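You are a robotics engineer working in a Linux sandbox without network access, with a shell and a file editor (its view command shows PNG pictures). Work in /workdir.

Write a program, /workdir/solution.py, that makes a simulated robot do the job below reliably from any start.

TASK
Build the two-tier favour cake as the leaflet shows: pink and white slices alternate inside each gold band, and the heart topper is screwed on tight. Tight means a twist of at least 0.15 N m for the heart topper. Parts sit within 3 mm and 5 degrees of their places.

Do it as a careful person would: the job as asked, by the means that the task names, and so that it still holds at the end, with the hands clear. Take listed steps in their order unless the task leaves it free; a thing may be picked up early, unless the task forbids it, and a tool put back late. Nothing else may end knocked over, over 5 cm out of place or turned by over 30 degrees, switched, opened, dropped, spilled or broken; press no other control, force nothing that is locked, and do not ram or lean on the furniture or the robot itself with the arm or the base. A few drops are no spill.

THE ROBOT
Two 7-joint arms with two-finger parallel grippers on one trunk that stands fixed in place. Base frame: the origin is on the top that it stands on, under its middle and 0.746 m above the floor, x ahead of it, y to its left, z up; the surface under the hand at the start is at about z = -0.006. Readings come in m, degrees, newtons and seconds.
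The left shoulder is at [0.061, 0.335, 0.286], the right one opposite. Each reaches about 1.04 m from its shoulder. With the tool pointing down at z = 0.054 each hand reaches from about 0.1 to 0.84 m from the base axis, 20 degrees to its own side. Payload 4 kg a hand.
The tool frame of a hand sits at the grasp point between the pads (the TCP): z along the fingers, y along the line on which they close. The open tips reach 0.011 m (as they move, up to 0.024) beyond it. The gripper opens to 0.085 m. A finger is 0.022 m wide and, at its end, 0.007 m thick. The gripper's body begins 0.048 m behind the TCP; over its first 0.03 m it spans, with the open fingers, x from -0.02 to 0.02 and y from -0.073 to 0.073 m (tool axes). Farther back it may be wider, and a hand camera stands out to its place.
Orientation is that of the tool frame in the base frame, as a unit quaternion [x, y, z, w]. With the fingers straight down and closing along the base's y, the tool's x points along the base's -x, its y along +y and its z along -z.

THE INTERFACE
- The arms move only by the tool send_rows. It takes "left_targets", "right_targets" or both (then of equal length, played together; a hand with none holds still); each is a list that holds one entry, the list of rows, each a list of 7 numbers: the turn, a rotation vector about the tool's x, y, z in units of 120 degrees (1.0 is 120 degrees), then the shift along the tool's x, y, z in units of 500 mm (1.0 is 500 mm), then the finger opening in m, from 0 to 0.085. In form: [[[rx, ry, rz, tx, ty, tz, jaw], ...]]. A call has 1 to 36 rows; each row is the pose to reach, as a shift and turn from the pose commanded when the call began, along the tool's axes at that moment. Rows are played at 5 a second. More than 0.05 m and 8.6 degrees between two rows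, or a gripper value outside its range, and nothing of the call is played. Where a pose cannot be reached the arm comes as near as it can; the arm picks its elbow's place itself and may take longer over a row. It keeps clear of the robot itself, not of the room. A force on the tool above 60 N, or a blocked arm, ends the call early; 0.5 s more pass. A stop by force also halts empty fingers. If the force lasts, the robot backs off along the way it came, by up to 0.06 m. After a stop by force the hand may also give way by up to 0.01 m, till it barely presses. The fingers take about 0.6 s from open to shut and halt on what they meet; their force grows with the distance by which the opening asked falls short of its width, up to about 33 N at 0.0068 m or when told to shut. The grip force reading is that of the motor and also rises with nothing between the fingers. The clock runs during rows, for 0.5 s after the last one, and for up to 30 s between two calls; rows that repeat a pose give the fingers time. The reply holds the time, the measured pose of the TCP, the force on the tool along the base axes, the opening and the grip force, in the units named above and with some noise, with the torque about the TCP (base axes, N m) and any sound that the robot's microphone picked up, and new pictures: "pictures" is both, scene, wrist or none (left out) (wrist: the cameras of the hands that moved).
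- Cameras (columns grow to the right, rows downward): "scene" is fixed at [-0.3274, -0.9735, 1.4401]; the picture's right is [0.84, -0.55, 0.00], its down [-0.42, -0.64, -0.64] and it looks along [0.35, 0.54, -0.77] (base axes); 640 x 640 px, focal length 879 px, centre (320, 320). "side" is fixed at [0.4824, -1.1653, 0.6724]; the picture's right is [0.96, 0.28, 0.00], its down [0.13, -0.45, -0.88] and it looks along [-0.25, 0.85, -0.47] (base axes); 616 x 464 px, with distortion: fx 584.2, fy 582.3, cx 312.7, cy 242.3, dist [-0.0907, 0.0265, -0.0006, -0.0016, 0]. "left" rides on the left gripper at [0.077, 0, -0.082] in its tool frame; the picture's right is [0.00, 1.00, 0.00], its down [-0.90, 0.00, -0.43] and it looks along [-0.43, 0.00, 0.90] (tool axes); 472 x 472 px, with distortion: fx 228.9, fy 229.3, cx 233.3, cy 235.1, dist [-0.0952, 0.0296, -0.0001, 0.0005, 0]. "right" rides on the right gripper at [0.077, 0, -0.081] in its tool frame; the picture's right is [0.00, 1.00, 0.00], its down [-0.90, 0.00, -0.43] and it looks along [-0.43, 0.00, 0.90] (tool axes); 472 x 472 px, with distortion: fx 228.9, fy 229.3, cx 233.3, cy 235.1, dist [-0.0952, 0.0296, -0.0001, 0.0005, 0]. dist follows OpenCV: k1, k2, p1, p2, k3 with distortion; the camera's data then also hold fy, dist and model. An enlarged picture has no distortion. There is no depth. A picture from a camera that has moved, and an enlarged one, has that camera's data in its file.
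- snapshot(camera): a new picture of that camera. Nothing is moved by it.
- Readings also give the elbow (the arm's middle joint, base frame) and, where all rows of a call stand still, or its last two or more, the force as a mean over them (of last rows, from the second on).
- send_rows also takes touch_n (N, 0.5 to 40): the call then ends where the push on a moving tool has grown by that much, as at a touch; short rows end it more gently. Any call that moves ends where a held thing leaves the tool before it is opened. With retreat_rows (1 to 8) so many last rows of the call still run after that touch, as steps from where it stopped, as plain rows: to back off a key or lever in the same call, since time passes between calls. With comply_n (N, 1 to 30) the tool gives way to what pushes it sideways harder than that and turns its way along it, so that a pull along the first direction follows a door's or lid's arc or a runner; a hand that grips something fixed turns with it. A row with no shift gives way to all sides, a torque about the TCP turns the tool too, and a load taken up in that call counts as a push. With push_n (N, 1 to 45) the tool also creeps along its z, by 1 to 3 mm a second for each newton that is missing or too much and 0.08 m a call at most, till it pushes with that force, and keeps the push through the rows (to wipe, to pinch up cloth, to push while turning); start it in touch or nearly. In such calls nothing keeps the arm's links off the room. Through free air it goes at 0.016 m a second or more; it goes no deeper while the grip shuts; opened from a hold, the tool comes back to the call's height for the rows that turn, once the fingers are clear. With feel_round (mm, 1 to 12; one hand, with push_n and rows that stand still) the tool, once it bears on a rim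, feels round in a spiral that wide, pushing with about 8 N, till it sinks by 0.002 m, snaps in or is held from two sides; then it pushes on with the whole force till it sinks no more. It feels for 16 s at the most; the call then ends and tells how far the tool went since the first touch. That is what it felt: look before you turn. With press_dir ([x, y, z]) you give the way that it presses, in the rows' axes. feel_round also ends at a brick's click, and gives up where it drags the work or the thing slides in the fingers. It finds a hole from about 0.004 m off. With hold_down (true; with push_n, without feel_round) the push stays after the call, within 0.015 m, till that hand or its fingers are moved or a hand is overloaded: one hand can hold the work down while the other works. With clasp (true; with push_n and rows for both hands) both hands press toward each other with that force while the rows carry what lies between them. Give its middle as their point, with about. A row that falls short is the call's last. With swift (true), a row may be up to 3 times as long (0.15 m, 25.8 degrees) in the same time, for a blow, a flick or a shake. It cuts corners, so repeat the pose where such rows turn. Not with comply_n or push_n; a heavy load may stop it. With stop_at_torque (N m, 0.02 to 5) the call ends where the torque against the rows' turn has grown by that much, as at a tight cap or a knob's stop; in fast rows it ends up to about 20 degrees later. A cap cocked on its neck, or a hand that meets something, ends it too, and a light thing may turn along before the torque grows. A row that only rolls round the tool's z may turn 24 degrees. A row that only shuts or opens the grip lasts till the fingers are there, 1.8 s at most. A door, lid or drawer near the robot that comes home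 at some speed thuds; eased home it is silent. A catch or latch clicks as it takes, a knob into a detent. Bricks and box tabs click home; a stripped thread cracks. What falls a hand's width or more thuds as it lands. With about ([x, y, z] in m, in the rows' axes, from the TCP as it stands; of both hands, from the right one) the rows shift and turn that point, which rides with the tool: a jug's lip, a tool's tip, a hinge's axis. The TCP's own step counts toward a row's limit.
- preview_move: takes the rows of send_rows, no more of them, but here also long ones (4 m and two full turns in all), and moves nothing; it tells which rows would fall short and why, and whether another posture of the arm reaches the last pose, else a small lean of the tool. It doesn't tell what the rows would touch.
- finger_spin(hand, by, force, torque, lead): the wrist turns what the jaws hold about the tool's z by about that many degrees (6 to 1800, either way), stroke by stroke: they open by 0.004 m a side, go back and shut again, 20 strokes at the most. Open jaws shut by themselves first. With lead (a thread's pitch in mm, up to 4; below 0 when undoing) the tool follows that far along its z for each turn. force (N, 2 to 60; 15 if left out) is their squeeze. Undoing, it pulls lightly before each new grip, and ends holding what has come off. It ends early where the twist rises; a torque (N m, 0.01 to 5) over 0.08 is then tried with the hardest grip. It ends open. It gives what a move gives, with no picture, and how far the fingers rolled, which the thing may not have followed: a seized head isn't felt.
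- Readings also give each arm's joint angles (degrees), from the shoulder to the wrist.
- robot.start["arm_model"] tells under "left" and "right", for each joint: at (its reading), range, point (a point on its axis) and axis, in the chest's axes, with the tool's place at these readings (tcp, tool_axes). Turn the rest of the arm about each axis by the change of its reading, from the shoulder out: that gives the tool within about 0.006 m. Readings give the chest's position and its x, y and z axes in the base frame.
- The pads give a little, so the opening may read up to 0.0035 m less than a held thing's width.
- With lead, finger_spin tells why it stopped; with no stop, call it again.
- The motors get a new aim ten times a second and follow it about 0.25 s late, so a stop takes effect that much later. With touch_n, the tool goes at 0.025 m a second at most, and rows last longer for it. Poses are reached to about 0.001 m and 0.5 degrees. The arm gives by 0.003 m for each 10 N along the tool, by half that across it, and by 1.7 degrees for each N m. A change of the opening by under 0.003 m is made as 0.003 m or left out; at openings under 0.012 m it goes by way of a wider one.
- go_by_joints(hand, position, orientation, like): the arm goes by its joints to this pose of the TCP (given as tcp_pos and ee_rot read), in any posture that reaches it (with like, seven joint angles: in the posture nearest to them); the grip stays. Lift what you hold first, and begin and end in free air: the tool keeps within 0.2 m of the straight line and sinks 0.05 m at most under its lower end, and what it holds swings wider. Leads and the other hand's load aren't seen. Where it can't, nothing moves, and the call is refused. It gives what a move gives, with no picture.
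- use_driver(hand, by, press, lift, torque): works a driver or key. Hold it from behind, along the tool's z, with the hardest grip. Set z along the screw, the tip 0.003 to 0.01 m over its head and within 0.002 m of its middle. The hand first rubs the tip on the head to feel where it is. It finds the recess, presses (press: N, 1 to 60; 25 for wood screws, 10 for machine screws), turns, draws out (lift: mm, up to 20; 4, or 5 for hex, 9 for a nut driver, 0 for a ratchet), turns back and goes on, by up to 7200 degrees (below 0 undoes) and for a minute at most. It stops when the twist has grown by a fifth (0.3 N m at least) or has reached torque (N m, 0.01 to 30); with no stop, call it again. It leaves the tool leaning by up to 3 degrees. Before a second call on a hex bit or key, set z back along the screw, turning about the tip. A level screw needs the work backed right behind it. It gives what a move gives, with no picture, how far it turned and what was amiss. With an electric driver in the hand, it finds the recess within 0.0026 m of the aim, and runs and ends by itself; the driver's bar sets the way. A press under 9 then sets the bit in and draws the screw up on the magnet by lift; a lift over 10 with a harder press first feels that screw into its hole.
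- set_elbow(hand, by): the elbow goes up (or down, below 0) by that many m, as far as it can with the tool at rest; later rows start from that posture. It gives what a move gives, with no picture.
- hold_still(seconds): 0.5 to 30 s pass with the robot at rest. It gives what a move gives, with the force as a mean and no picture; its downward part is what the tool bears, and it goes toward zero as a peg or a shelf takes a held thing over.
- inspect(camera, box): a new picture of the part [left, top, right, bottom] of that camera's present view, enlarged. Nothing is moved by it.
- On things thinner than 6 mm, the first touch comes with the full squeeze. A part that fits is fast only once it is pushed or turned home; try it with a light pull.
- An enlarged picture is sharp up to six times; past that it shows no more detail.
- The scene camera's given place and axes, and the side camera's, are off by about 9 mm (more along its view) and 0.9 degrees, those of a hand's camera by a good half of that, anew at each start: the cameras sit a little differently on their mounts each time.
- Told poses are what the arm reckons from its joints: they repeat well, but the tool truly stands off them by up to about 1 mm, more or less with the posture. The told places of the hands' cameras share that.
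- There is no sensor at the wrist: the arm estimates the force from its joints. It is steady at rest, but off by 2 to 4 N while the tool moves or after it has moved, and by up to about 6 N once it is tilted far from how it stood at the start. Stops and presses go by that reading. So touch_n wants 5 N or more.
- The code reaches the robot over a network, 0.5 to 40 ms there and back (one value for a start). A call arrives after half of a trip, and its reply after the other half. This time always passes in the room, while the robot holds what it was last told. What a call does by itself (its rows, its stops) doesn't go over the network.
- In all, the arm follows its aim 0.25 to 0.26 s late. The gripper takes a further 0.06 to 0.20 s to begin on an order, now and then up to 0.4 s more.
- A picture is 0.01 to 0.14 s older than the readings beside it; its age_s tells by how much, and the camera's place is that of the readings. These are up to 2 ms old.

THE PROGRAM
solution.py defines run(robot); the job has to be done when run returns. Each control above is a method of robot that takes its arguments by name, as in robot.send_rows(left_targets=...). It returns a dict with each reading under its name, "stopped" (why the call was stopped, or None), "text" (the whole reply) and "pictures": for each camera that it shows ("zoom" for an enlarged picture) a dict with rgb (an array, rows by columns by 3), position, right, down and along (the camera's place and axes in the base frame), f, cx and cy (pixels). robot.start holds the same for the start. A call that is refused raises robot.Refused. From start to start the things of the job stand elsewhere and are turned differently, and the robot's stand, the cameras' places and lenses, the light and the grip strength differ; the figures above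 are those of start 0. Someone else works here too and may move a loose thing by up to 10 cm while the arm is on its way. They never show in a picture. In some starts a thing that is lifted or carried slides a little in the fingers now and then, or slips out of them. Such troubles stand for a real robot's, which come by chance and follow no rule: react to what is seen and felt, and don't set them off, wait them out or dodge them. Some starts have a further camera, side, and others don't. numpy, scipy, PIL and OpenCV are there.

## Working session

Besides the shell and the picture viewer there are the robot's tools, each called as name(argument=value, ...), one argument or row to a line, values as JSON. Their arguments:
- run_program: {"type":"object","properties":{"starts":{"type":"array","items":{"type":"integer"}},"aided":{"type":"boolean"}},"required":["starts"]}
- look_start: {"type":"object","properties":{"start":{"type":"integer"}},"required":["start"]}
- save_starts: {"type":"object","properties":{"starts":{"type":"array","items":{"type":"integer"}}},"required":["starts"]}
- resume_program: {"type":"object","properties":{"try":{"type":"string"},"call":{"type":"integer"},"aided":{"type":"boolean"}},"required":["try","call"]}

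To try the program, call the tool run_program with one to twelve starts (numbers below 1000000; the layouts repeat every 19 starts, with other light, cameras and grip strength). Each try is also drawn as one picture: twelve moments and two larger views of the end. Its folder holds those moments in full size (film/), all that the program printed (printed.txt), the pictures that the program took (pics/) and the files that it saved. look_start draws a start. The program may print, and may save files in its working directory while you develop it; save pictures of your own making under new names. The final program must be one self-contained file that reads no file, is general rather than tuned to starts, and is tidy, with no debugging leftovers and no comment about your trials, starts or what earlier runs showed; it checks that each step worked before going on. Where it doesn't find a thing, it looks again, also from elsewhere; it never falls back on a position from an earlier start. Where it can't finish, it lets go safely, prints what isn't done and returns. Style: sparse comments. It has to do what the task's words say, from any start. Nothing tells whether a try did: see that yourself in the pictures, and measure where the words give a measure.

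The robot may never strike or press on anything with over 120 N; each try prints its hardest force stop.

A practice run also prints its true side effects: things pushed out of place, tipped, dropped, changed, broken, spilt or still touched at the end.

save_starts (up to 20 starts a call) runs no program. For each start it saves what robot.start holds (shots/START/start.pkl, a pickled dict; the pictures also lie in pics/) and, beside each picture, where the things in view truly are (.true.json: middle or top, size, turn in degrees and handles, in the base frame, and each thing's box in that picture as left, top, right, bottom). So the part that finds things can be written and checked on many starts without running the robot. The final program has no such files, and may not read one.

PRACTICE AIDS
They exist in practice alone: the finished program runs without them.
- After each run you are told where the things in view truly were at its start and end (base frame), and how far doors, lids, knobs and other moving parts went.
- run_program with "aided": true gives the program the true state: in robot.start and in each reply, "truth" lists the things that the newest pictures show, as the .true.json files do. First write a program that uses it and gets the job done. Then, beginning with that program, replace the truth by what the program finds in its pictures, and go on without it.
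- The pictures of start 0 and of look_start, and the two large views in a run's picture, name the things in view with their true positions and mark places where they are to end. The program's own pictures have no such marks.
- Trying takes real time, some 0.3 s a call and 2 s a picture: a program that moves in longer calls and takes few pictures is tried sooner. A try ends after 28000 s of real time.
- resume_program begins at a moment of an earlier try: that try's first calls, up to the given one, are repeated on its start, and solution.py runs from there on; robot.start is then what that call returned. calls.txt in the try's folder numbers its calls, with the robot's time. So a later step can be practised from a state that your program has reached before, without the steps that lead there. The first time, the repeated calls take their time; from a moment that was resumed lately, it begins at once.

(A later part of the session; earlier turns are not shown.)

```bash
cd /workdir/dev; sed -n 420,800p src/e_job.py; cat dbg.py hook.py
```

```text
        arm.play([raised(arm.aim, 20 * MM)], step=8 * MM, rest=0)
        arm.opening = min(arm.width + 20 * MM, OPEN)
        arm.move(raised(arm.aim, 40 * MM), step=0.02, rest=2)

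    def set_down(self, T, slack=3 * MM):
        """Lowers the held part the last millimetres, till it stands."""
        if self.arm.ease(self.carrying(raised(T, -0.6 * MM)), 1 * MM, 6) > slack or not self.holding():
            raise Trouble(f"the {self.held} does not go down")

    def over_rod(self, turn):
        """Brings the held part's hole just over the rod's tip; returns that pose of the part."""
        arm, kind = self.arm, self.held.kind
        lift = ROD_TOP - SEAT_HEIGHT[kind]
        over = raised(self.seat(kind, turn), lift + 15 * MM)
        lens = (self.carrying(over) @ arm.mount)[:2, 3] - over[:2, 3]
        back = min(np.linalg.norm(lens) - 35 * MM, 42 * MM)
        back += 60 * MM * (back < kind.radius + 18 * MM)
        self.travel(shift(*-back * unit(lens)) @ self.carrying(over))
        self.measure_held()
        self.measure_cake([BOARD])
        over = raised(self.seat(kind, turn), lift)
        arm.move(self.carrying(raised(over, 12 * MM)), step=0.02)
        self.measure_held()
        arm.move(self.carrying(raised(over, 3 * MM)), step=4 * MM)
        return over

    def onto_rod(self, turn, depth):
        """Feels round till the held part slips that far over the rod; returns the offset at which it did."""
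        arm, over = self.arm, self.over_rod(turn)
        for x, y in np.vstack([(0, 0), circle(0.7 * MM, 5), circle(1.5 * MM, 7), circle(2.8 * MM, 12)]):
            arm.move(self.carrying(shift(x, y, (arm.aim @ self.H)[2, 3] - over[2, 3]) @ over), step=2 * MM)
            touched = arm.play([self.carrying(shift(x, y, -depth - 4 * MM) @ over)], step=1 * MM, touch_n=6)
            if not self.holding():
                break
            if not touched or (arm.T @ self.H)[2, 3] < over[2, 3] - depth:
                return shift(x, y)
            arm.move(raised(arm.aim, 3 * MM), step=2 * MM, rest=0)
        raise Trouble(f"the {self.held} does not go onto the rod")

    def thread(self, turn):
        home = self.onto_rod(turn, THREAD_LENGTH + 3 * MM) @ self.seat(self.held.kind, turn)
        self.arm.ease(self.carrying(raised(home, 3 * MM)), 4 * MM, 8)
        self.set_down(home)

    def start_topper(self, turn):
        self.onto_rod(turn, 4 * MM)
        self.twist(100 * DEG, 8 * DEG, stop_at_torque=2 * SNUG)

    def twist(self, angle, pace, **options):
        """Turns the held topper clockwise, bearing down on it so that the board stays put."""
        T = self.arm.aim @ self.H
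        return self.arm.play([self.carrying(T @ spin(-angle * k / 3)) for k in (1, 2, 3)], turn=pace, rest=2, push_n=13,
                             **options)

    def take_topper(self):
        """Grips the topper on the rod, with the wrist wound back for a stroke."""
        arm, part, grip = self.arm, self.built(TOPPER)[0], grips(TOPPER)[0]
        part.T = min((part.T, part.T @ spin(np.pi)), key=lambda T: abs(arm.polar(T @ grip.G)[2] - 45 * DEG))
        if apart(arm.aim, part.T) > 10 * MM:
            arm.opening = CLEAR_OF_HEART
            self.travel(raised(part.T @ grip.G, 40 * MM))
        else:
            back = arm.polar(arm.aim)[2] - arm.polar(part.T @ grip.G)[2]
            arm.play([arm.aim @ spin(back * k / 3) for k in (1, 2, 3)], turn=16 * DEG, rest=2)
            arm.aim = arm.T
        self.measure(part)
        arm.move(part.T @ grip.G, step=4 * MM)
        arm.set_jaws(0)
        self.H = inv(arm.aim) @ part.T

    def tighten(self):
        """Turns the topper home stroke by stroke, till its twist stays well above that of the free thread."""
        arm, part, free = self.arm, self.built(TOPPER)[0], []
        self.use(arm)
        for stroke in range(16):
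            self.take_topper()
            free.append(arm.reading("ft_torque")[2])
            for _ in range(8):
                angle = arm.polar(arm.aim)[2] + (60 if stroke < FREE_STROKES else 120) * DEG
                if self.tight or angle < 5 * DEG or not self.twist(angle, 7 * DEG, stop_at_torque=SNUG):
                    break
                felt = []
                while len(felt) < 4 or len(felt) < 14 and SNUG / 2 < np.mean(felt[-3:]) <= SNUG:
                    self.twist(1.5 * DEG, 1 * DEG)
                    felt.append(arm.reading("ft_torque")[2] - np.mean(free))
                self.tight = np.mean(felt[-3:]) > SNUG
            part.T = arm.T @ self.H
            if self.tight:
                return self.let_go()
            arm.set_jaws(CLEAR_OF_HEART)
            free.append(arm.reading("ft_torque")[2])
        raise Trouble("the heart topper does not get tight")

    def lay_band(self, turn):
        kind = self.held.kind
        self.bring(raised(self.seat(kind, turn), 25 * MM))
        self.measure_cake([BOARD, PLATE])
        self.check_room(raised(self.seat(kind, turn), 2 * MM))
        self.arm.move(self.carrying(raised(self.seat(kind, turn), 7 * MM)), step=6 * MM)
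        self.set_down(self.seat(kind, turn))
        down = self.arm.aim  # a band that has caught on the disc drops over it when it is moved about
        self.arm.play([shift(x, y) @ down for x, y in circle(1.2 * MM, 8)] + [down], step=0.7 * MM, touch_n=12)

    def set_slice(self, turn):
        """Lowers a slice wide of its neighbours, slides it in over the band and sets it down."""
        arm, kind = self.arm, self.held.kind
        wide = shift(x=6 * MM)
        self.bring(raised(self.seat(kind, turn) @ wide, kind.height + 12 * MM))
        self.measure_cake([PLATE, SMALL_BAND] if kind is SMALL_SLICE else [BOARD, LARGE_BAND])
        seat = self.seat(kind, turn)
        self.check_room(seat)
        arm.move(self.carrying(raised(seat @ wide, kind.height + 5 * MM)), step=4 * MM)
        way = raised(seat @ wide, 19 * MM), raised(seat, 19 * MM), raised(seat, 6 * MM)
        arm.move(*map(self.carrying, way), step=3 * MM, touch_n=7, rest=0)
        self.set_down(seat, 6 * MM)

    def check_room(self, T):
        if not self.fits(self.arm.width + ROOM_TO_LEAVE, self.carrying(T), cloud_of(self.others()), 0):
            raise Trouble(f"the fingers have no room to set the {self.held} down")

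    def mount(self, turn):
        """Puts the held part on the cake."""
        part, kind = self.held, self.held.kind
        method = (self.set_slice if kind in SLICES else self.lay_band if kind in BANDS
                  else self.start_topper if kind is TOPPER else self.thread)
        if kind is TOPPER:
            turn += 40 * DEG - self.arm.polar(self.carrying(self.seat(kind, turn)))[2]
        for tries_left in (2, 1, 0):
            try:
                method(turn)
                break
            except Trouble:
                if not (tries_left and self.holding()):
                    raise
                self.lift_clear()
        part.T = self.arm.T @ self.H if kind is TOPPER else self.seat(kind, turn)
        self.loose.append(part)
        self.let_go()
        self.measure(part, rise=0.1 if kind in SLICES else 0.8)
        if kind in BANDS:
            self.measure_cake([BOARD, PLATE])
        self.accept(part)

    def lift_clear(self):
        """Raises the hand straight up; a held part that may be on the rod, till it is off it."""
        arm = self.arm
        rise = np.clip(0.2 - arm.aim[2, 3], 10 * MM, 40 * MM)
        if self.held and apart(arm.aim @ self.H, self.cake[0].T) < 15 * MM:
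            rise = max(arm.table + ROD_TOP + 15 * MM - (arm.aim @ self.H)[2, 3], 5 * MM)
        arm.play([raised(arm.aim, rise)], step=6 * MM)

    def nearest_seat(self, part):
        return min(self.seats(part.kind, part.colour), key=lambda T: apart(T, part.T))

    def miss(self, part):
        """How far a part is off its place; up to 1 is well."""
        off = inv(self.nearest_seat(part)) @ part.T
        aside, above = np.linalg.norm(off[:2, 3]) / MM, off[2, 3] / MM
        if part.kind in BANDS:
            return max(min(aside / 1.2, above / 1.3), aside / 2.5)
        if part.kind in SLICES:
            return max(aside / 2.3, above / 3, np.linalg.norm(rotvec(off)) / (3.8 * DEG))
        return max(aside / 3, above / (9 if part.kind is TOPPER else 4), lean(off) / (5 * DEG))

    def accept(self, part):
        """Counts a part on the cake as built if it sits in its place; else it stays loose, and so is set anew."""
        kind, miss = part.kind, self.miss(part)
        if miss > 1 and (self.tries < 4 or miss > 2 or kind is TOPPER):
            return False
        self.loose.remove(part)
        self.cake.append(part)
        return True

    def put_down(self, spots):
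        """Sets the held part on the table."""
        arm, part, cloud = self.arm, self.held, cloud_of(self.others())
        for _, spot in sorted(enumerate(spots), key=lambda s: arm.strain(self.carrying(s[1])) + 0.02 * s[0]):
            tool = self.carrying(spot)
            if self.fits(arm.width + ROOM_TO_LEAVE, tool, cloud) and arm.reaches(arm.route(arm.aim, tool, 0.2)):
                break
        else:
            raise Trouble(f"there is no place to put the {part} down")
        self.travel(raised(tool, HOVER))
        with suppress(Trouble):
            self.measure_held()
        arm.play([self.carrying(raised(spot, 8 * MM))], step=5 * MM, touch_n=7)
        arm.play([self.carrying(raised(spot, -1 * MM))], step=1 * MM, touch_n=6)
        part.T = spot
        self.loose.append(part)
        self.let_go()

    def shove(self, part, goals):
        """Pushes a part that no grip suits toward the open, with the shut fingertips."""
        cloud, body, ways = cloud_of(self.others(part)), cloud_of([part]), []
        middle, solids = np.r_[body[:, :2].mean(0), self.arm.table], Solids([(part.kind.shape, np.eye(4))])
        for bearing in np.arange(24) * 15 * DEG:
            along = spin(bearing)[:3, 0]
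            moves = [shift(*length * along) for length in np.arange(0, 51, 10) * MM]
            gaps = [clearance(solids, move @ part.T, cloud) for move in moves]
            if min(gaps) < min(gaps[0] - 1 * MM, 3 * MM):
                continue
            point = middle + (((body - middle) @ along).min() - 18 * MM) * along + (3 * MM + tip_reach(0)) * UP
            outside = -cv2.pointPolygonTest(self.area, apply(moves[-1], middle)[:2].tolist(), True)
            room = min(gaps[-1], 60 * MM) - max(outside, 0)
            cost = self.effort(replace(part, T=moves[-1] @ part.T), goals) - 60 * room
            for arm, turn, tilt in product(self.arms, np.arange(4) * 90 * DEG, np.array([0, -25, 25]) * DEG):
                start = tool_pose(point + 11 * MM * abs(tilt) * UP, bearing + turn, tilt)
                strain = max(arm.strain(T) for T in (raised(start, HOVER), start, moves[-1] @ start))
                if strain < 5 and self.fits(0, start, body) and all(self.fits(0, m @ start, cloud) for m in moves):
                    ways.append((cost + strain + 2 * abs(tilt), arm, start, moves[-1]))
        if ways:
            _, arm, start, move = min(ways, key=lambda way: way[0])
            start = raised(start, arm.table - self.arm.table)
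            self.use(arm)
            arm.opening = 0.0
            self.travel(raised(start, HOVER))
            arm.play([start, move @ start], step=3 * MM, touch_n=6)
            arm.move(raised(arm.aim, HOVER), step=0.01)

    def add(self, kind):
        """Puts one more part of that kind on the cake, or at least where that will be easier."""
        parts = [p for p in self.loose if p.kind is kind]
        parts = [p for p in parts if self.on_cake(p.T)] or [p for p in parts if not p.lies()] or parts
        if not parts:
            raise Trouble(f"no {kind.name} is in sight")
        if self.on_cake(parts[0].T) and self.accept(parts[0]):
            return
        for part, seats in self.errands(parts) if not parts[0].lies() else ():
            if plan := self.plan(part, seats):
                self.pick(part, plan.grip)
                return self.mount(heading(plan.goal))
        part = parts[0]
        spots = self.free_spots(part, self.free_seats(kind, part.colour))
        plan = spots and self.plan(part, spots)
        if spots and not plan and part.lies():
            spots = self.free_spots(part, spots[:8], resting(kind, -part.T[2, :3]))
            plan = spots and self.plan(part, spots)
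        if not plan:
            if spots and not self.on_cake(part.T):
                self.shove(part, spots[:8])
            self.loose.remove(part)
            raise Trouble(f"the {part} cannot be reached")
        self.pick(part, plan.grip)
        self.put_down([plan.goal])

    def follow_turn(self, views):
        """Finds how far the whole cake has turned on the table."""
        slices, axis, trials = [p for p in self.cake if p.kind in SLICES], shift(*self.cake[0].T[:3, 3]), []
        for turn in sorted(np.arange(-24, 9, 2) * DEG, key=abs):
            turned = [replace(p, T=axis @ spin(turn) @ inv(axis) @ p.T) for p in slices]
            match, _ = fit(views, turned, self.others(*slices), (1, 1, 0.1, 0, 0, 3), (3, 2, 1.5, 1, 1), axis)
            trials.append((match, wrap(heading(turned[0].T) - heading(slices[0].T))))
            if match > 0.75:
                break
        turn = max(trials)[1]
        self.turned += turn
        for part in slices:
            part.T = axis @ spin(turn) @ inv(axis) @ part.T

    def look_over(self, floor, parts):
        """Measures these parts of a tier from two sides."""
        views = [self.arm.zoom(floor, *parts) for _ in self.stand_over()]
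        self.measure_cake([BOARD])
        self.follow_turn(views)
        for part in (floor, *parts):
            trials = []
            for x, y in np.vstack([(0, 0), circle(2.8 * MM, 6 * (part is not floor))]):
                trial = replace(part, T=shift(x, y) @ self.nearest_seat(part))
                spread = (1, 1, 1, 1, 1, 0) if part.kind in BANDS else freedom(part, 1.5, 0.1)
                trial.match, _ = fit(views, [trial], self.others(part), spread, (2, 2, 1.5, 1, 1))
                trials.append(trial)
            best = max(trials, key=lambda p: p.match + 0.1 * (p is trials[0]))
            part.T, part.match = best.T, best.match

    def nudge(self, band):
        """Pushes a band back to the middle with the side of the shut fingers."""
        arm, seat = self.arm, self.nearest_seat(band)
        x, y = band.T[:2, 3] - seat[:2, 3]
        out, arm.opening = unit(np.array([x, y, 0])), 0.0
        point = seat[:3, 3] + (band.kind.radius + 11.5 * MM) * out + (10 * MM + tip_reach(0)) * UP
        home = min((tool_pose(point, np.arctan2(y, x) + turn) for turn in (0, np.pi)), key=arm.strain)
        outside = shift(*10 * MM * out) @ home
        self.travel(raised(outside, HOVER))
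        arm.move(outside, step=5 * MM, touch_n=8)
        arm.play([home], step=0.7 * MM, touch_n=6)
        arm.move(outside, raised(outside, HOVER), step=0.01)

    def reseat(self, part):
        """Eases a slice into its place without lifting it out."""
        if plan := self.plan(part, [self.nearest_seat(part)]):
            self.cake.remove(part)
            self.loose.append(part)
            with suppress(Trouble):
                self.grasp(part, plan.grip)
                self.measure_cake([FLOOR[part.kind]])
                seat = self.nearest_seat(part)
                self.arm.play([self.carrying(raised(T, 1 * MM)) for T in (part.T, seat)], step=1 * MM, turn=1 * DEG)
                self.set_down(seat)
            self.loose = [p for p in self.loose if p.kind is not part.kind]
            self.cake.append(part)
            self.let_go()

    def true_up(self, kind):
        """Checks that the tier of these slices is still in place, and sets right what has shifted."""
        floor, parts, fixes = *self.built(FLOOR[kind]), self.built(SMALL_BAND) + self.built(kind), Counter()
        self.look_over(floor, parts)
        while off := [p for p in parts if p.match > 0.5 and self.miss(p) > 1 and fixes[p] < 2]:
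            part = min(off, key=lambda p: (fixes[p], p.kind is kind, -self.miss(p)))
            fixes[part] += 1
            with suppress(Trouble):
                if part.kind in BANDS:
                    self.nudge(part)
                else:
                    self.reseat(part)
            self.look_over(floor, parts)

    def recover(self):
        """Frees the hand without harm."""
        arm = self.arm
        if not self.holding():
            self.held = None
            arm.set_jaws(max(arm.opening, arm.width + ROOM_TO_LEAVE))
        self.lift_clear()
        if part := self.held:
            self.put_down(self.free_spots(part, self.free_seats(part.kind, part.colour)) + self.came_from)

    def undone(self):
        """The steps still to do, in the leaflet's order."""
        short = [k for k in STEPS if len(self.built(k)) < sum(n for (kind, _), n in STOCK.items() if kind is k)]
        return short or [TOPPER] * (not self.tight)

    def build(self):
        self.survey()
        self.work_through(LARGE_SLICE)
        with suppress(Trouble):
            self.true_up(LARGE_SLICE)
        self.work_through(TOPPER)
        self.true_up(SMALL_SLICE)

    def work_through(self, last):
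        trouble, most = None, 0
        while last in self.undone():
            if len(self.cake) > most:
                most, self.tries, self.tried = len(self.cake), 0, Counter()
            self.tries += 1
            if self.tries > PATIENCE:
                raise Trouble(trouble or f"no grip was found for the {self.undone()[0].name}")
            try:
                if trouble:
                    self.recover()
                    self.search(self.tries % 2 * 0.03)
                if self.built(TOPPER):
                    self.tighten()
                else:
                    self.add(self.undone()[0])
                trouble = None
            except (Trouble, self.robot.Refused) as error:
                trouble = str(error)


def run(robot):
    job = Job(robot)
    try:
        job.build()
    except (Trouble, robot.Refused) as trouble:
        undone = ", ".join(kind.name for kind in job.undone()) or "the last check"
        print(f"Stopped, because {trouble}. Not done: {undone}.")
        with suppress(Trouble, robot.Refused):
            job.recover()
    with suppress(Trouble, robot.Refused):
        job.park(job.arm)
    for part in job.cake[1:]:
        if job.miss(part) > 1.3:
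            print(f"Not right: the {part} is off its place.")
import pickle as _pk, os as _os, time as _tm
_T0=_tm.time(); _MAX=[1100,5400]
class _Limit(BaseException): pass
np.set_printoptions(precision=1,suppress=True,linewidth=200)
_LOG=open('log.txt','w'); _N=[0,0]; _JL=open('joints.txt','w')
_T0=_os.stat('log.txt').st_mtime
def say(*a): print(f'[{_N[0]}]',*a,file=_LOG,flush=True)
def pp(T): return f'{T[:3,3]*1e3} {rotvec(T)/DEG}'
def draw(view,parts,others=(),scale=1.5):
    im=view.image-12; im=np.clip(im[...,::-1]*min(1.6,240/np.percentile(im,99)),0,255).astype(np.uint8); im=cv2.resize(im,None,fx=scale,fy=scale,interpolation=cv2.INTER_CUBIC)
    so=view.solids(list(parts)+list(others))
    for p in parts:
        e=Edges(view,p,so,0.001)
        if not len(e.local): continue
        for q,h in zip((view.project(apply(p.T,e.local))+0.5)*scale-0.5,e.hit): cv2.circle(im,tuple(np.round(q).astype(int)),1,(0,255,0) if h else (0,0,255),-1)
    return im
def show(view,parts,tag,others=()):
    _os.makedirs('dbg',exist_ok=True); im=draw(view,parts,others); cv2.putText(im,f'{_N[0]} {tag}',(5,20),0,.6,(0,255,255),2); _N[1]+=1
    cv2.imwrite(f'dbg/{_N[1]:03d}_{_N[0]:03d}.jpg',im)
class Spy:
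    def __init__(s,r): s.r=r; s.start=r.start; s.Refused=r.Refused
    def __getattr__(s,k):
        def call(**kw):
            if _N[0]>_MAX[0] or _os.stat('log.txt').st_mtime-_T0>_MAX[1]: raise _Limit()
            _N[0]+=1
            try: rep=getattr(s.r,k)(**kw)
            except s.Refused as e: say('TEXT refused',k,e); raise
            if k=='preview_move' and 'short' in rep['text']: say('preview',rep['text'][:300].replace('\n',' '))
            if k=='send_rows': h='left' if 'left_targets' in kw else 'right'; print(_N[0],h,rep[h+'_tcp_pos'],rep[h+'_joint angles'],file=_JL,flush=True)
            if rep.get('stopped'): say('STOP',rep['stopped'][:150])
            for l in rep['text'].split('\n'):
                if any(w in l for w in('sound','heard','out of reach','microphone')) and k!='preview_move': say('TEXT',l[:200])
            return rep
        return call
_fit=fit; _REC=open('fits.pkl','wb'); _LAST={}
def _ser(ps): return [(p.kind.name,p.T,p.colour,p.match) for p in ps]
def fit(views,parts,others,spread,reaches,frame=None,*more):
    import sys; who=sys._getframe(1).f_code.co_name.replace('fit_resting','measure')
    T0=parts[0].T; v=views[0]
    if who not in('detect','refresh','detect_lying','detect_leaning','detect_on_cake') and _LAST.get('v') is not v:
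        _pk.dump(dict(n=_N[0],who=who.replace('fit_held','measure_held'),view={k:x for k,x in vars(v).items() if k not in('image','gripper')},width=_LAST['w'],parts=_ser(parts),others=_ser(others)),_REC); _REC.flush()
    out=_fit(views,parts,others,spread,reaches,frame,*more)
    if who not in('detect','refresh','detect_lying','detect_leaning','detect_on_cake'): _LAST['v']=v
    if who not in('detect','refresh','detect_lying','detect_leaning','detect_on_cake','fit_held','look_over','follow_turn') and not (who=='measure' and _LAST.get('v2') is v):
        D=inv(frame)@parts[0].T@inv(T0)@frame if frame is not None else shift(*-T0[:3,3])@parts[0].T@inv(T0)@shift(*T0[:3,3])
        say(' ',who,parts[0],'at',parts[0].T[:3,3]*1e3,'d',pp(D),'m %.2f s %.2f'%out[:2]); (out[0]<0.65 or parts[0].leans()) and show(views[0],parts,f'{who} {out[0]:.2f}',others)
    _LAST['v2']=v
    return out
_vi=View.__init__
def _vinit(s,picture,mount,eye,opening): _LAST['w']=opening; _vi(s,picture,mount,eye,opening)
View.__init__=_vinit
_mh=Job.measure_held
def _mh2(s):
    H=s.H; _LAST['v']=None
    try: return _mh(s)
    finally:
        v=_LAST['v']
        if v:
            D=s.H@inv(H); p=replace(s.held,T=v.tool@s.H); m=_fit([v],[replace(p)],s.cake if p.kind in BANDS else [],(0,)*6,(1,)); big=np.linalg.norm(D[:3,3])>1.8*MM or np.linalg.norm(rotvec(D))>1.8*DEG
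            say('  held',p,'d',pp(D),'m %.2f s %.2f'%m,'SLIDE'*bool(big))
            if big or m[0]<0.75: show(v,[p],f'held {m[0]:.2f}',s.cake)
Job.measure_held=_mh2
def _ti(s,msg): Exception.__init__(s,msg); say('TROUBLE',msg)
Trouble.__init__=_ti
def _wrap(cls,name,after):
    f=getattr(cls,name)
    def g(self,*a,**k):
        r=f(self,*a,**k); after(self,r,*a,**k); return r
    setattr(cls,name,g)
def _pl(self,p,*a,**k):
    if p: say('PLAN',p.part,p.arm.name,'from',p.start[:2,3]*1e3,'to',p.goal[:3,3]*1e3,round(heading(p.goal)/DEG),'facing',round(heading(p.grip.G)/DEG),'tilt',round(p.grip.tilt/DEG),'cost %.1f'%p.cost)
    else: say('NO PLAN',a[0],a[0].T[:2,3]*1e3)
_wrap(Job,'plan',_pl)
_wrap(Arm,'set_jaws',lambda s,r,w:say('  jaws',round(w*1e3,1),round(s.width*1e3,1),s.reading('gripper_force'),s.reading('wrist_force')))
def _py(s,r,path,**k):
    if k.get('touch_n') or r: say('  guarded',bool(r),'err',(s.T[:3,3]-path[-1][:3,3])*1e3,s.reading('wrist_force'))
_wrap(Arm,'play',_py)
_wrap(Arm,'unwind',lambda s,r:say('  UNWIND',s.reading('joint angles'),s.T[:3,3]*1e3))
_le=Arm.lift_elbow
def _le2(s):
    j,T=s.reading('joint angles'),s.T; n=_N[0]; _le(s); n!=_N[0] and say('  elbow',j.round(),s.reading('joint angles').round())
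Arm.lift_elbow=_le2
_wrap(Job,'twist',lambda s,r,a,*x,**k:say('  twist',round(a/DEG),bool(r),'tw %.1f'%(s.arm.polar(s.arm.T)[2]/DEG),'M %.2f'%s.arm.reading('ft_torque')[2],'F',s.arm.reading('wrist_force'),'w %.1f'%(s.arm.width*1e3)))
_wrap(Job,'tighten',lambda s,r:say('CHECK tight'))
_acc=Job.accept
def _acc2(s,p):
    D=inv(s.nearest_seat(p))@p.T; r=_acc(s,p); say('CHECK'*(not r),'seated',p,pp(D)); return r
Job.accept=_acc2
def _st(s,r,view,*a):
    for p in r: say('CHECK stray',p,pp(p.T),'%.2f'%p.match)
_wrap(Job,'strays',_st)
_doc=detect_on_cake
def detect_on_cake(wide,close,kind,colour,cake,hints):
    _pk.dump(dict(views=[({k:x for k,x in vars(v).items() if k not in('image','gripper')},v.image.astype(np.float16)) for v in (*wide,*close)],kind=kind.name,colour=colour,cake=_ser(cake),hints=hints),open(f'oncake{_N[0]}.pkl','wb'))
    r=_doc(wide,close,kind,colour,cake,hints); say('CHECK oncake',colour,kind.name,*[pp(p.T)+' %.2f'%p.match for p in r]); return r
_fl=Job.feel_level
def _fl2(s): t=s.arm.table; _fl(s); say('level',s.arm.name,'%.1f %.1f'%(t*1e3,s.arm.table*1e3))
Job.feel_level=_fl2
def _lo(s,r,plate,parts):
    o=[]
    for p in (plate,*parts): D=inv(s.nearest_seat(p))@p.T; o.append('%.1f/%.1f/%.1f m%.2f'%(np.hypot(*D[:2,3])*1e3,D[2,3]*1e3,(heading(D) if p.kind.period else lean(D))/DEG,p.match))
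    say('OVER',' | '.join(o))
_wrap(Job,'look_over',_lo)
_wrap(Job,'shove',lambda s,r,p,g:say('CHECK shoved',p))
_wrap(Job,'follow_turn',lambda s,r,v:say('OVER turned %.1f'%(s.turned/DEG)))
_wrap(Job,'nudge',lambda s,r,p:say('CHECK nudged'))
_wrap(Job,'reseat',lambda s,r,p:say('CHECK reseated',p))
def save_state(job):
    _pk.dump(dict(n=_N[0],arm=job.arm.name,arms=[{k:v for k,v in vars(a).items() if k not in('robot',)} for a in job.arms],
      rest={k:v for k,v in vars(job).items() if k not in('robot','arms','arm','loose','cake') and (k=='area' or isinstance(v,(int,float,bool,str)))},
      loose=[(p.kind.name,p.T,p.colour,p.match) for p in job.loose],cake=[(p.kind.name,p.T,p.colour,p.match) for p in job.cake]),open(f'state{_N[0]}.pkl','wb')); say('STATE',_N[0],len(job.loose),len(job.cake))
def load_state(robot,f):
    d=_pk.load(open(f,'rb')); job=Job.__new__(Job); job.robot=robot; job.held=None; job.tried=Counter(); job.came_from=[]; job.cake_lost=job.tight=False; job.tries=0; job.turned=0.0; job.held_width=0; job.H=np.eye(4); _N[0]=d['n']; job.arms=[]; vars(job).update(d['rest'])
    for v in d['arms']:
        a=Arm.__new__(Arm); vars(a).update(v); a.robot=robot; job.arms.append(a)
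    job.arm=[a for a in job.arms if a.name==d['arm']][0]; K={k.name:k for k in KINDS}
    job.loose=[Part(K[n],*r) for n,*r in d['loose']]; job.cake=[Part(K[n],*r) for n,*r in d['cake']]
    return job
_wrap(Job,'add',lambda s,r,*a,**k:save_state(s))
def _sv(s,r):
    for a in s.arms: say(a.name,a.eye[:3,3]*1e3,rotvec(a.eye)*1e3,round(a.table*1e3,1))
    say('lacking',[(k.name,c) for k,c in STOCK if s.lacking(k,c)]); save_state(s)
_wrap(Job,'survey',_sv)
_run=run
def run(robot):
    try: _run(Spy(robot))
    except Trouble as e: print(e)
    except _Limit: print('LIMIT')
    except Exception as e:
        import traceback; say('CRASH',traceback.format_exc()[-900:]); print('CRASH',repr(e)[:100])
    say('END'); say('real',round(_os.stat('log.txt').st_mtime-_T0),'cpu',round(_tm.process_time()))
```

```bash
cd /workdir/dev; cat lg.sh; grep -n "small slice\|TROUBLE\|OVER\|STOP\|CHECK" ../runs/050_start87/log.txt | grep -v "held\|measure " | cut -c1-200 | tail -70
```

```text
#!/bin/bash
# lg.sh run [from to]: digest, or the log between two calls
if [ -n "$2" ]; then awk -F'[][]' -v a=$2 -v b=$3 '$2>=a&&$2<=b' /workdir/runs/$1/log.txt | grep -v STOP | sed 's/  */ /g; s/-0\. /0 /g; s/\. / /g' | cut -c1-${W:-130}; exit; fi
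for d in /workdir/runs/$1*; do echo "== $(basename $d) $(grep STATE $d/log.txt | tail -1) $(tail -1 $d/log.txt)"; grep -E "TROUBLE|SLIDE|NO PLAN|TEXT|CRASH|lacking \[\(|CHECK|OVER" $d/log.txt | grep -v -E "can: row 1$|SLIDE|NO PLAN red" | sed 's/  */ /g; s/the force on the tool changed.*/touch/; s/; the commanded.*//' | cut -c1-170 | head -${H:-12}; done
3:[31] STOP stopped in row 16 (left hand): the force on the tool changed by as much as was asked; the commanded pose now lies on the row's line, as far along as t
6:[35] STOP stopped in row 13 (right hand): the force on the tool changed by as much as was asked; the commanded pose now lies on the row's line, as far along as 
185:[263] OVER turned 4.7
186:[263] OVER 0.0/0.0/0.0 m0.62 | 0.5/0.1/-0.1 m0.94 | 0.9/-0.1/0.1 m0.98 | 0.2/0.1/-0.0 m0.98 | 0.2/-0.0/-0.2 m0.96 | 0.9/0.0/0.0 m0.99 | 0.8/0.1/-0.0 m0.99 | 0.4/0.1/0.3 m0.98 | 0.1/0.0/-0.0 m0.99
243:[337] PLAN pink small slice left from [ 275.2 -227.2] to [ 234.6 -118.3   86.8] -115 facing -22 tilt 10 cost 4.6
257:[357]  seated pink small slice [ 0.4 -0.1 -0. ] [ 0.  -0.  -0.3]
259:[359] PLAN pink small slice right from [ 105.7 -237.2] to [283.9 -84.2  86.4] 5 facing 23 tilt -36 cost 3.1
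273:[378]  seated pink small slice [ 0.5  0.7 -0. ] [ 0.   0.  -0.4]
275:[379] PLAN white small slice right from [ 179.1 -365.5] to [214.1 -89.3  86.7] -175 facing -22 tilt -36 cost 2.4
289:[399]  seated white small slice [ 0.5 -0.  -0. ] [ 0.   0.  -0.2]
293:[401] PLAN white small slice right from [ 181.9 -272.9] to [263.1 -55.   86.5] 65 facing 0 tilt -27 cost 1.9
307:[420]  seated white small slice [ 1.1 -0.2 -0.1] [-0.   0.  -0.3]
309:[421] PLAN white small slice right from [ 276.4 -304.5] to [ 268.7 -115.2   86.9] -55 facing 23 tilt -18 cost 0.9
323:[440]  seated white small slice [-0.2  0.   0. ] [-0.  0.  0.]
325:[441] PLAN pink small slice right from [ 295.8 -372.9] to [229.2 -57.9  86.6] 125 facing -22 tilt -18 cost 0.9
339:[460]  seated pink small slice [0.2 0.  0.1] [0. 0. 0.]
366:[498] CHECK stray red heart topper [ 306.4 -322.6   13.4] [-101.5  -40.7   30.3] 0.93
367:[498] CHECK stray red heart topper [ 306.4 -322.6   13.7] [-101.3  -41.1   29.9] 0.93
368:[498] CHECK stray red heart topper [ 306.5 -322.6   14.3] [-101.5  -41.    30. ] 0.92
371:[501] STOP stopped in row 3 (right hand): the force on the tool changed by as much as was asked; the commanded pose now lies on the row's line, as far along as t
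373:[502] CHECK shoved red heart topper
374:[502] TROUBLE the red heart topper cannot be reached
379:[509] CHECK stray red heart topper [ 310.1 -321.3   14.4] [-105.4  -24.1   17.5] 0.93
380:[509] CHECK stray red heart topper [ 310.1 -321.3   15. ] [-105.6  -24.1   17.5] 0.93
381:[509] CHECK stray red heart topper [ 310.  -321.3   14.6] [-105.5  -24.    17.6] 0.95
391:[524] STOP stopped in row 11 (right hand): the force on the tool changed by as much as was asked; the commanded pose now lies on the row's line, as far along as 
405:[544] STOP stopped in row 10 (right hand): the force on the tool changed by as much as was asked; the commanded pose now lies on the row's line, as far along as 
421:[566] STOP stopped in row 4 (right hand): the force on the tool changed by as much as was asked; the commanded pose now lies on the row's line, as far along as t
423:[569] STOP stopped in row 6 (right hand): the force on the tool changed by as much as was asked; the commanded pose now lies on the row's line, as far along as t
425:[572] STOP stopped in row 14 (right hand): the force on the tool changed by as much as was asked; the commanded pose now lies on the row's line, as far along as 
454:[618] STOP stopped in row 30 (right hand): the torque grew by the amount asked; the commanded pose is now the measured one
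466:[629] CHECK tight
469:[634] OVER turned 4.5
470:[634] OVER 0.1/-0.0/0.0 m0.66 | 0.8/-0.8/1.7 m0.76 | 1.5/-0.0/-1.4 m0.95 | 1.5/-0.1/-0.6 m0.93 | 0.7/-0.0/0.4 m0.60 | 2.4/-0.1/-2.6 m0.85 | 0.7/-0.1/-0.1 m0.75 | 0.6/-0.1/0.4 m0.59
473:[636] PLAN white small slice right from [264.1 -53.6] to [262.7 -55.5  86.7] 65 facing 0 tilt -36 cost 2.1
482:[649] CHECK reseated white small slice
487:[655] OVER turned 4.5
488:[655] OVER 0.2/-0.0/0.0 m0.71 | 1.0/-0.6/1.2 m0.79 | 1.6/-0.1/-1.4 m0.93 | 1.4/-0.2/-0.9 m0.93 | 2.8/-0.0/-1.8 m0.80 | 1.5/-0.2/0.5 m0.91 | 0.7/-0.1/0.1 m0.83 | 2.0/-0.2/-0.8 m0.97
489:[657] PLAN white small slice left from [212.4 -87.2] to [213.1 -89.9  86.9] -176 facing 0 tilt -36 cost 2.9
498:[671] CHECK reseated white small slice
501:[678] OVER turned 4.6
502:[678] OVER 0.2/-0.0/0.0 m0.56 | 0.6/-2.2/2.3 m0.71 | 0.7/-0.1/-1.4 m0.75 | 2.0/-0.2/-1.1 m0.80 | 1.2/-0.2/-0.2 m0.86 | 1.7/-0.1/-0.0 m0.76 | 1.0/-0.2/-0.5 m0.69 | 2.3/-0.3/-1.0 m0.87
503:[679] PLAN pink small slice right from [228.6 -56.5] to [227.1 -58.3  86.8] 125 facing 23 tilt -10 cost 0.5
512:[692] CHECK reseated pink small slice
515:[698] OVER turned 4.5
516:[698] OVER 0.3/-0.0/0.0 m0.66 | 1.9/-1.3/1.2 m0.92 | 1.7/-0.1/-1.3 m0.88 | 0.9/-0.3/-0.9 m0.95 | 1.9/-0.2/-0.0 m0.92 | 1.2/-0.3/-0.1 m0.95 | 0.3/-0.2/0.2 m0.81 | 0.3/-0.3/0.9 m0.94
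```

```bash
cd /workdir/runs/051_start106; ls pics/*.png | sed 's/pics\///' | tr '\n' ' ' | cut -c1-4500; cat ../../dev/mont.py
```

```text
000_left.png 000_right.png 000_scene.png 000_side.png 006_left.png 008_left.png 011_left.png 013_left.png 016_left.png 019_left.png 023_right.png 026_right.png 028_right.png 031_right.png 033_right.png 036_right.png 053_right.png 054_zoom.png 056_zoom.png 061_zoom.png 063_zoom.png 064_zoom.png 067_zoom.png 077_zoom.png 080_right.png 081_zoom.png 084_zoom.png 088_zoom.png 091_zoom.png 092_zoom.png 1001_left.png 1003_left.png 1006_left.png 1009_right.png 100_zoom.png 1010_zoom.png 1012_right.png 1013_zoom.png 1018_right.png 1019_zoom.png 101_zoom.png 1021_zoom.png 1025_zoom.png 1027_zoom.png 1029_zoom.png 1031_zoom.png 1033_zoom.png 1037_zoom.png 1039_zoom.png 1040_zoom.png 1044_zoom.png 1046_zoom.png 1047_zoom.png 1052_zoom.png 1059_right.png 1062_right.png 1067_right.png 106_left.png 1070_right.png 1073_right.png 1075_right.png 1078_left.png 107_zoom.png 1080_left.png 1083_left.png 1085_left.png 1087_left.png 1089_left.png 1093_right.png 1094_zoom.png 1096_right.png 1097_zoom.png 109_zoom.png 1100_right.png 1101_zoom.png 1103_zoom.png 1107_zoom.png 1109_zoom.png 1111_zoom.png 1113_zoom.png 1115_zoom.png 1116_right.png 1119_zoom.png 1121_zoom.png 1122_zoom.png 1128_zoom.png 1130_zoom.png 1132_zoom.png 1133_zoom.png 1137_zoom.png 1144_right.png 1146_right.png 1149_right.png 114_zoom.png 1151_right.png 1153_right.png 1155_right.png 1158_left.png 1160_left.png 1163_left.png 1165_left.png 1167_left.png 1169_left.png 116_zoom.png 1172_right.png 1173_zoom.png 1175_right.png 1176_zoom.png 117_zoom.png 1181_right.png 1182_zoom.png 1184_zoom.png 1188_zoom.png 1190_zoom.png 1191_zoom.png 1195_zoom.png 1197_zoom.png 1199_zoom.png 1201_zoom.png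 1205_zoom.png 1207_zoom.png 1211_zoom.png 1219_right.png 1221_right.png 1223_right.png 1225_right.png 1227_right.png 1229_right.png 1232_left.png 1234_left.png 1237_left.png 1239_left.png 1242_left.png 1244_left.png 1247_right.png 1248_zoom.png 1250_right.png 1251_zoom.png 1255_right.png 1256_zoom.png 1258_zoom.png 125_zoom.png 1262_zoom.png 1264_zoom.png 1266_zoom.png 1267_zoom.png 1272_zoom.png 1273_zoom.png 1278_zoom.png 1279_zoom.png 1285_zoom.png 1292_right.png 1294_right.png 1297_right.png 1299_right.png 1301_right.png 1304_right.png 1307_left.png 1309_left.png 130_left.png 1312_left.png 1314_left.png 1316_left.png 1319_left.png 131_zoom.png 1322_right.png 1323_zoom.png 1325_right.png 1326_zoom.png 1330_right.png 1331_zoom.png 1333_zoom.png 1337_zoom.png 1339_zoom.png 133_zoom.png 1340_zoom.png 1345_zoom.png 1346_zoom.png 1351_zoom.png 1353_zoom.png 1354_zoom.png 1360_zoom.png 1368_right.png 1370_right.png 1371_zoom.png 1374_right.png 1376_right.png 1378_right.png 137_zoom.png 1380_right.png 1383_left.png 1385_left.png 1388_left.png 1390_left.png 1392_left.png 1394_left.png 1397_right.png 1398_zoom.png 1400_right.png 1401_zoom.png 1406_right.png 1407_zoom.png 1409_zoom.png 140_zoom.png 1413_zoom.png 1415_zoom.png 1417_zoom.png 1418_zoom.png 1419_right.png 141_zoom.png 1422_zoom.png 1423_zoom.png 1424_right.png 1427_zoom.png 1428_zoom.png 1429_right.png 1434_zoom.png 1442_right.png 1444_right.png 1446_right.png 1448_right.png 1450_right.png 1453_right.png 1456_left.png 1458_left.png 1461_left.png 1463_left.png 1465_left.png 1467_left.png 1470_right.png 1471_zoom.png 1473_right.png 1474_zoom.png 1478_right.png 1479_zoom.png 1481_zoom.png 1485_zoom.png 1487_zoom.png 1488_zoom.png 148_zoom.png 1493_zoom.png 1495_zoom.png 1497_zoom.png 1499_zoom.png 1503_zoom.png 1505_zoom.png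 1507_zoom.png 1509_zoom.png 1513_zoom.png 1520_right.png 1522_right.png 1525_right.png 1527_right.png 1529_right.png 1531_right.png 1534_left.png 1536_left.png 1538_left.png 153_right.png 1540_left.png 1542_left.png 1544_left.png 1547_right.png 1548_zoom.png 154_zoom.png 1550_right.png 1551_zoom.png 1556_left.png 1557_zoom.png 1559_zoom.png 1563_zoom.png 1566_zoom.png 1568_zoom.png 1569_zoom.png 156_zoom.png 1573_zoom.png 1574_zoom.png 1578_zoom.png 1579_zoom.png 1584_zoom.png 161_zoom.png 163_zoom.png 164_zoom.png 172_zoom.png 176_left.png 177_zoom.png 179_zoom.png 184_zoom.png 186_zoom.png 187_zoom.png 195_zoom.png 199_left.png 200_zoom.png 202_zoom.png 207_zoom.png 210_zoom.png 211_zoom.png 219_zoom.png 224_left.png 225_zoom.png 227_zoom.png 232_zoom.png 234_zoom.png 235_zoom.png 242_zoom.png 246_left.png 247_zoom.png 249_zoom.png 253_zoom.png 256_zoom.png 257_zoom.png 265_zoom.png 270_right.png 271_zoom.png 274_zoom.png 278_zoom.png 280_zoom.png 282_zoom.png 283_zoom.png 290_zoom.png 293_zoom.png 295_zoom.png 29
import sys,cv2,numpy as np,os
def mont(files,out,cols=4,size=472,rot=False):
    ims=[]
    for f in files:
        i=cv2.imread(f)
        if rot: i=cv2.rotate(i,cv2.ROTATE_180)
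        s=size/max(i.shape[:2]); i=cv2.resize(i,None,fx=s,fy=s,interpolation=cv2.INTER_AREA if s<1 else cv2.INTER_CUBIC)
        c=np.zeros((size,size,3),np.uint8); c[:i.shape[0],:i.shape[1]]=i[:size,:size]
        cv2.putText(c,os.path.basename(f)[:-4],(3,14),0,0.5,(0,255,255),1); ims.append(c)
    while len(ims)%cols: ims.append(np.zeros((size,size,3),np.uint8))
    cv2.imwrite(out,np.vstack([np.hstack(ims[k:k+cols]) for k in range(0,len(ims),cols)]))
if __name__=='__main__':
    mont(sys.argv[4:],sys.argv[1],int(sys.argv[2]),int(sys.argv[3]),bool(os.environ.get('ROT')))
```

```bash
cd /workdir/runs/051_start106/pics; ls *.png | sort -n | awk -F_ '$1>=320 && $1<=560' | tr '\n' ' '; F=$(ls *zoom.png | sort -n | awk -F_ '$1>=326 && $1<=440' | head -24); python ../../../dev/mont.py /tmp/m.png 6 300 $F
```

```text
325_zoom.png 328_right.png 329_zoom.png 332_zoom.png 336_zoom.png 338_zoom.png 339_zoom.png 341_zoom.png 350_zoom.png 354_right.png 355_zoom.png 357_zoom.png 361_zoom.png 363_zoom.png 364_zoom.png 371_zoom.png 372_zoom.png 376_right.png 377_zoom.png 379_zoom.png 383_zoom.png 388_right.png 391_right.png 393_right.png 395_right.png 397_right.png 400_right.png 403_left.png 406_left.png 408_left.png 410_left.png 412_left.png 415_left.png 418_right.png 419_zoom.png 421_right.png 422_zoom.png 427_right.png 428_zoom.png 430_zoom.png 434_zoom.png 436_zoom.png 438_zoom.png 440_zoom.png 442_zoom.png 447_zoom.png 450_zoom.png 455_zoom.png 462_right.png 464_right.png 467_right.png 468_zoom.png 470_right.png 473_right.png 475_right.png 478_left.png 480_left.png 482_left.png 484_left.png 486_left.png 488_left.png 492_right.png 493_zoom.png 495_right.png 496_zoom.png 500_right.png 501_zoom.png 503_zoom.png 507_zoom.png 511_zoom.png 512_zoom.png 519_zoom.png 523_right.png 524_zoom.png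 526_zoom.png 530_zoom.png 532_zoom.png 534_zoom.png 536_zoom.png 538_zoom.png 543_zoom.png 546_zoom.png 548_zoom.png 550_zoom.png 554_zoom.png 556_zoom.png 558_zoom.png 559_zoom.png 
```

View /tmp/m.png

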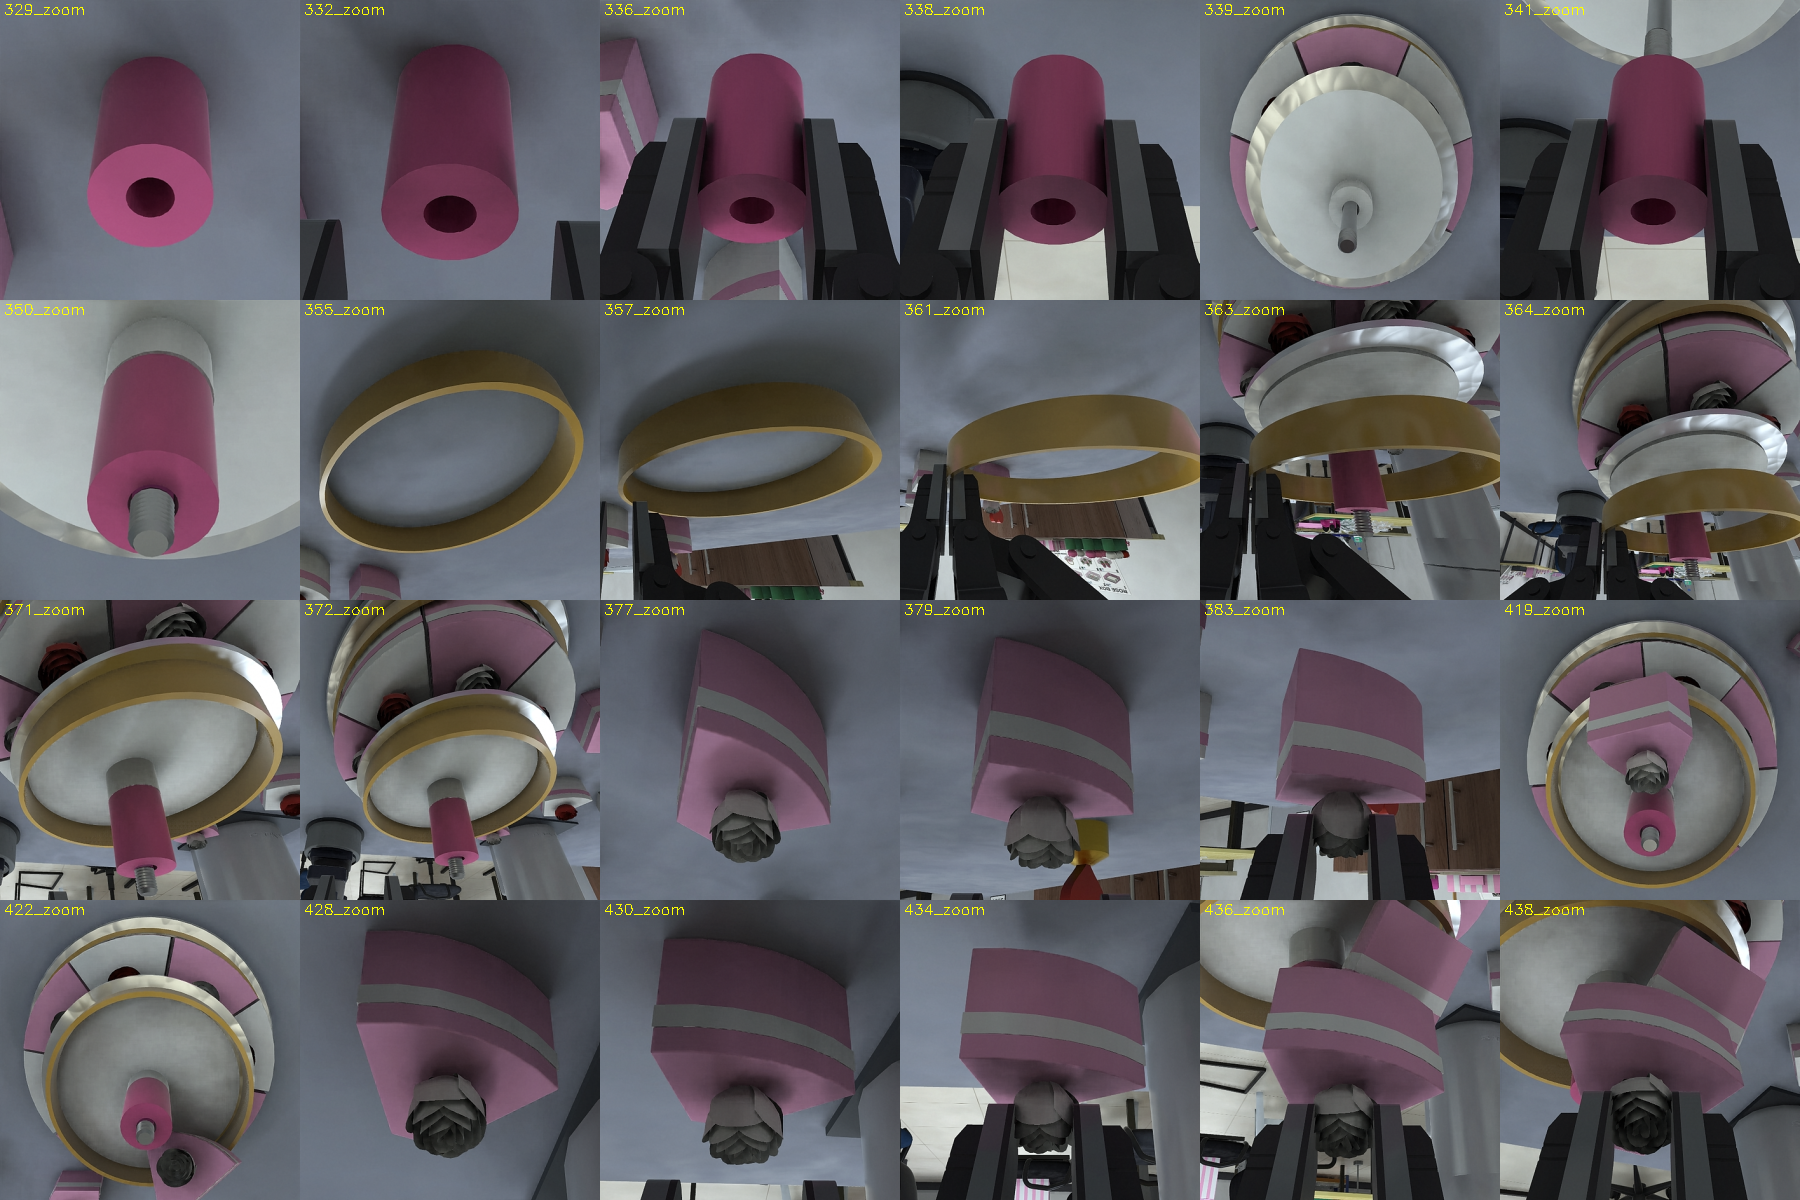

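```bash
cd /workdir/runs/051_start106/pics; python ../../../dev/mont.py /tmp/m.png 3 600 418_right.png 419_zoom.png 422_zoom.png 421_right.png 436_zoom.png 493_zoom.png; cat 419_zoom.json; cat 418_right.json
```

```text
{"position": [0.3221, -0.1172, 0.3132], "right": [-0.389, -0.9212, -0.0004], "down": [-0.8323, 0.3512, 0.429], "along": [-0.3949, 0.1672, -0.9034], "f": 630.5, "cx": 247.2, "cy": 356.2, "age_s": 0.033}{"position": [0.3221, -0.1172, 0.3132], "right": [-0.389, -0.9212, -0.0004], "down": [-0.8323, 0.3512, 0.429], "along": [-0.3949, 0.1672, -0.9034], "f": 228.9, "cx": 233.3, "cy": 235.1, "fy": 229.3, "dist": [-0.0952, 0.0296, -0.0001, 0.0005, 0], "model": "radial", "age_s": 0.026}
```

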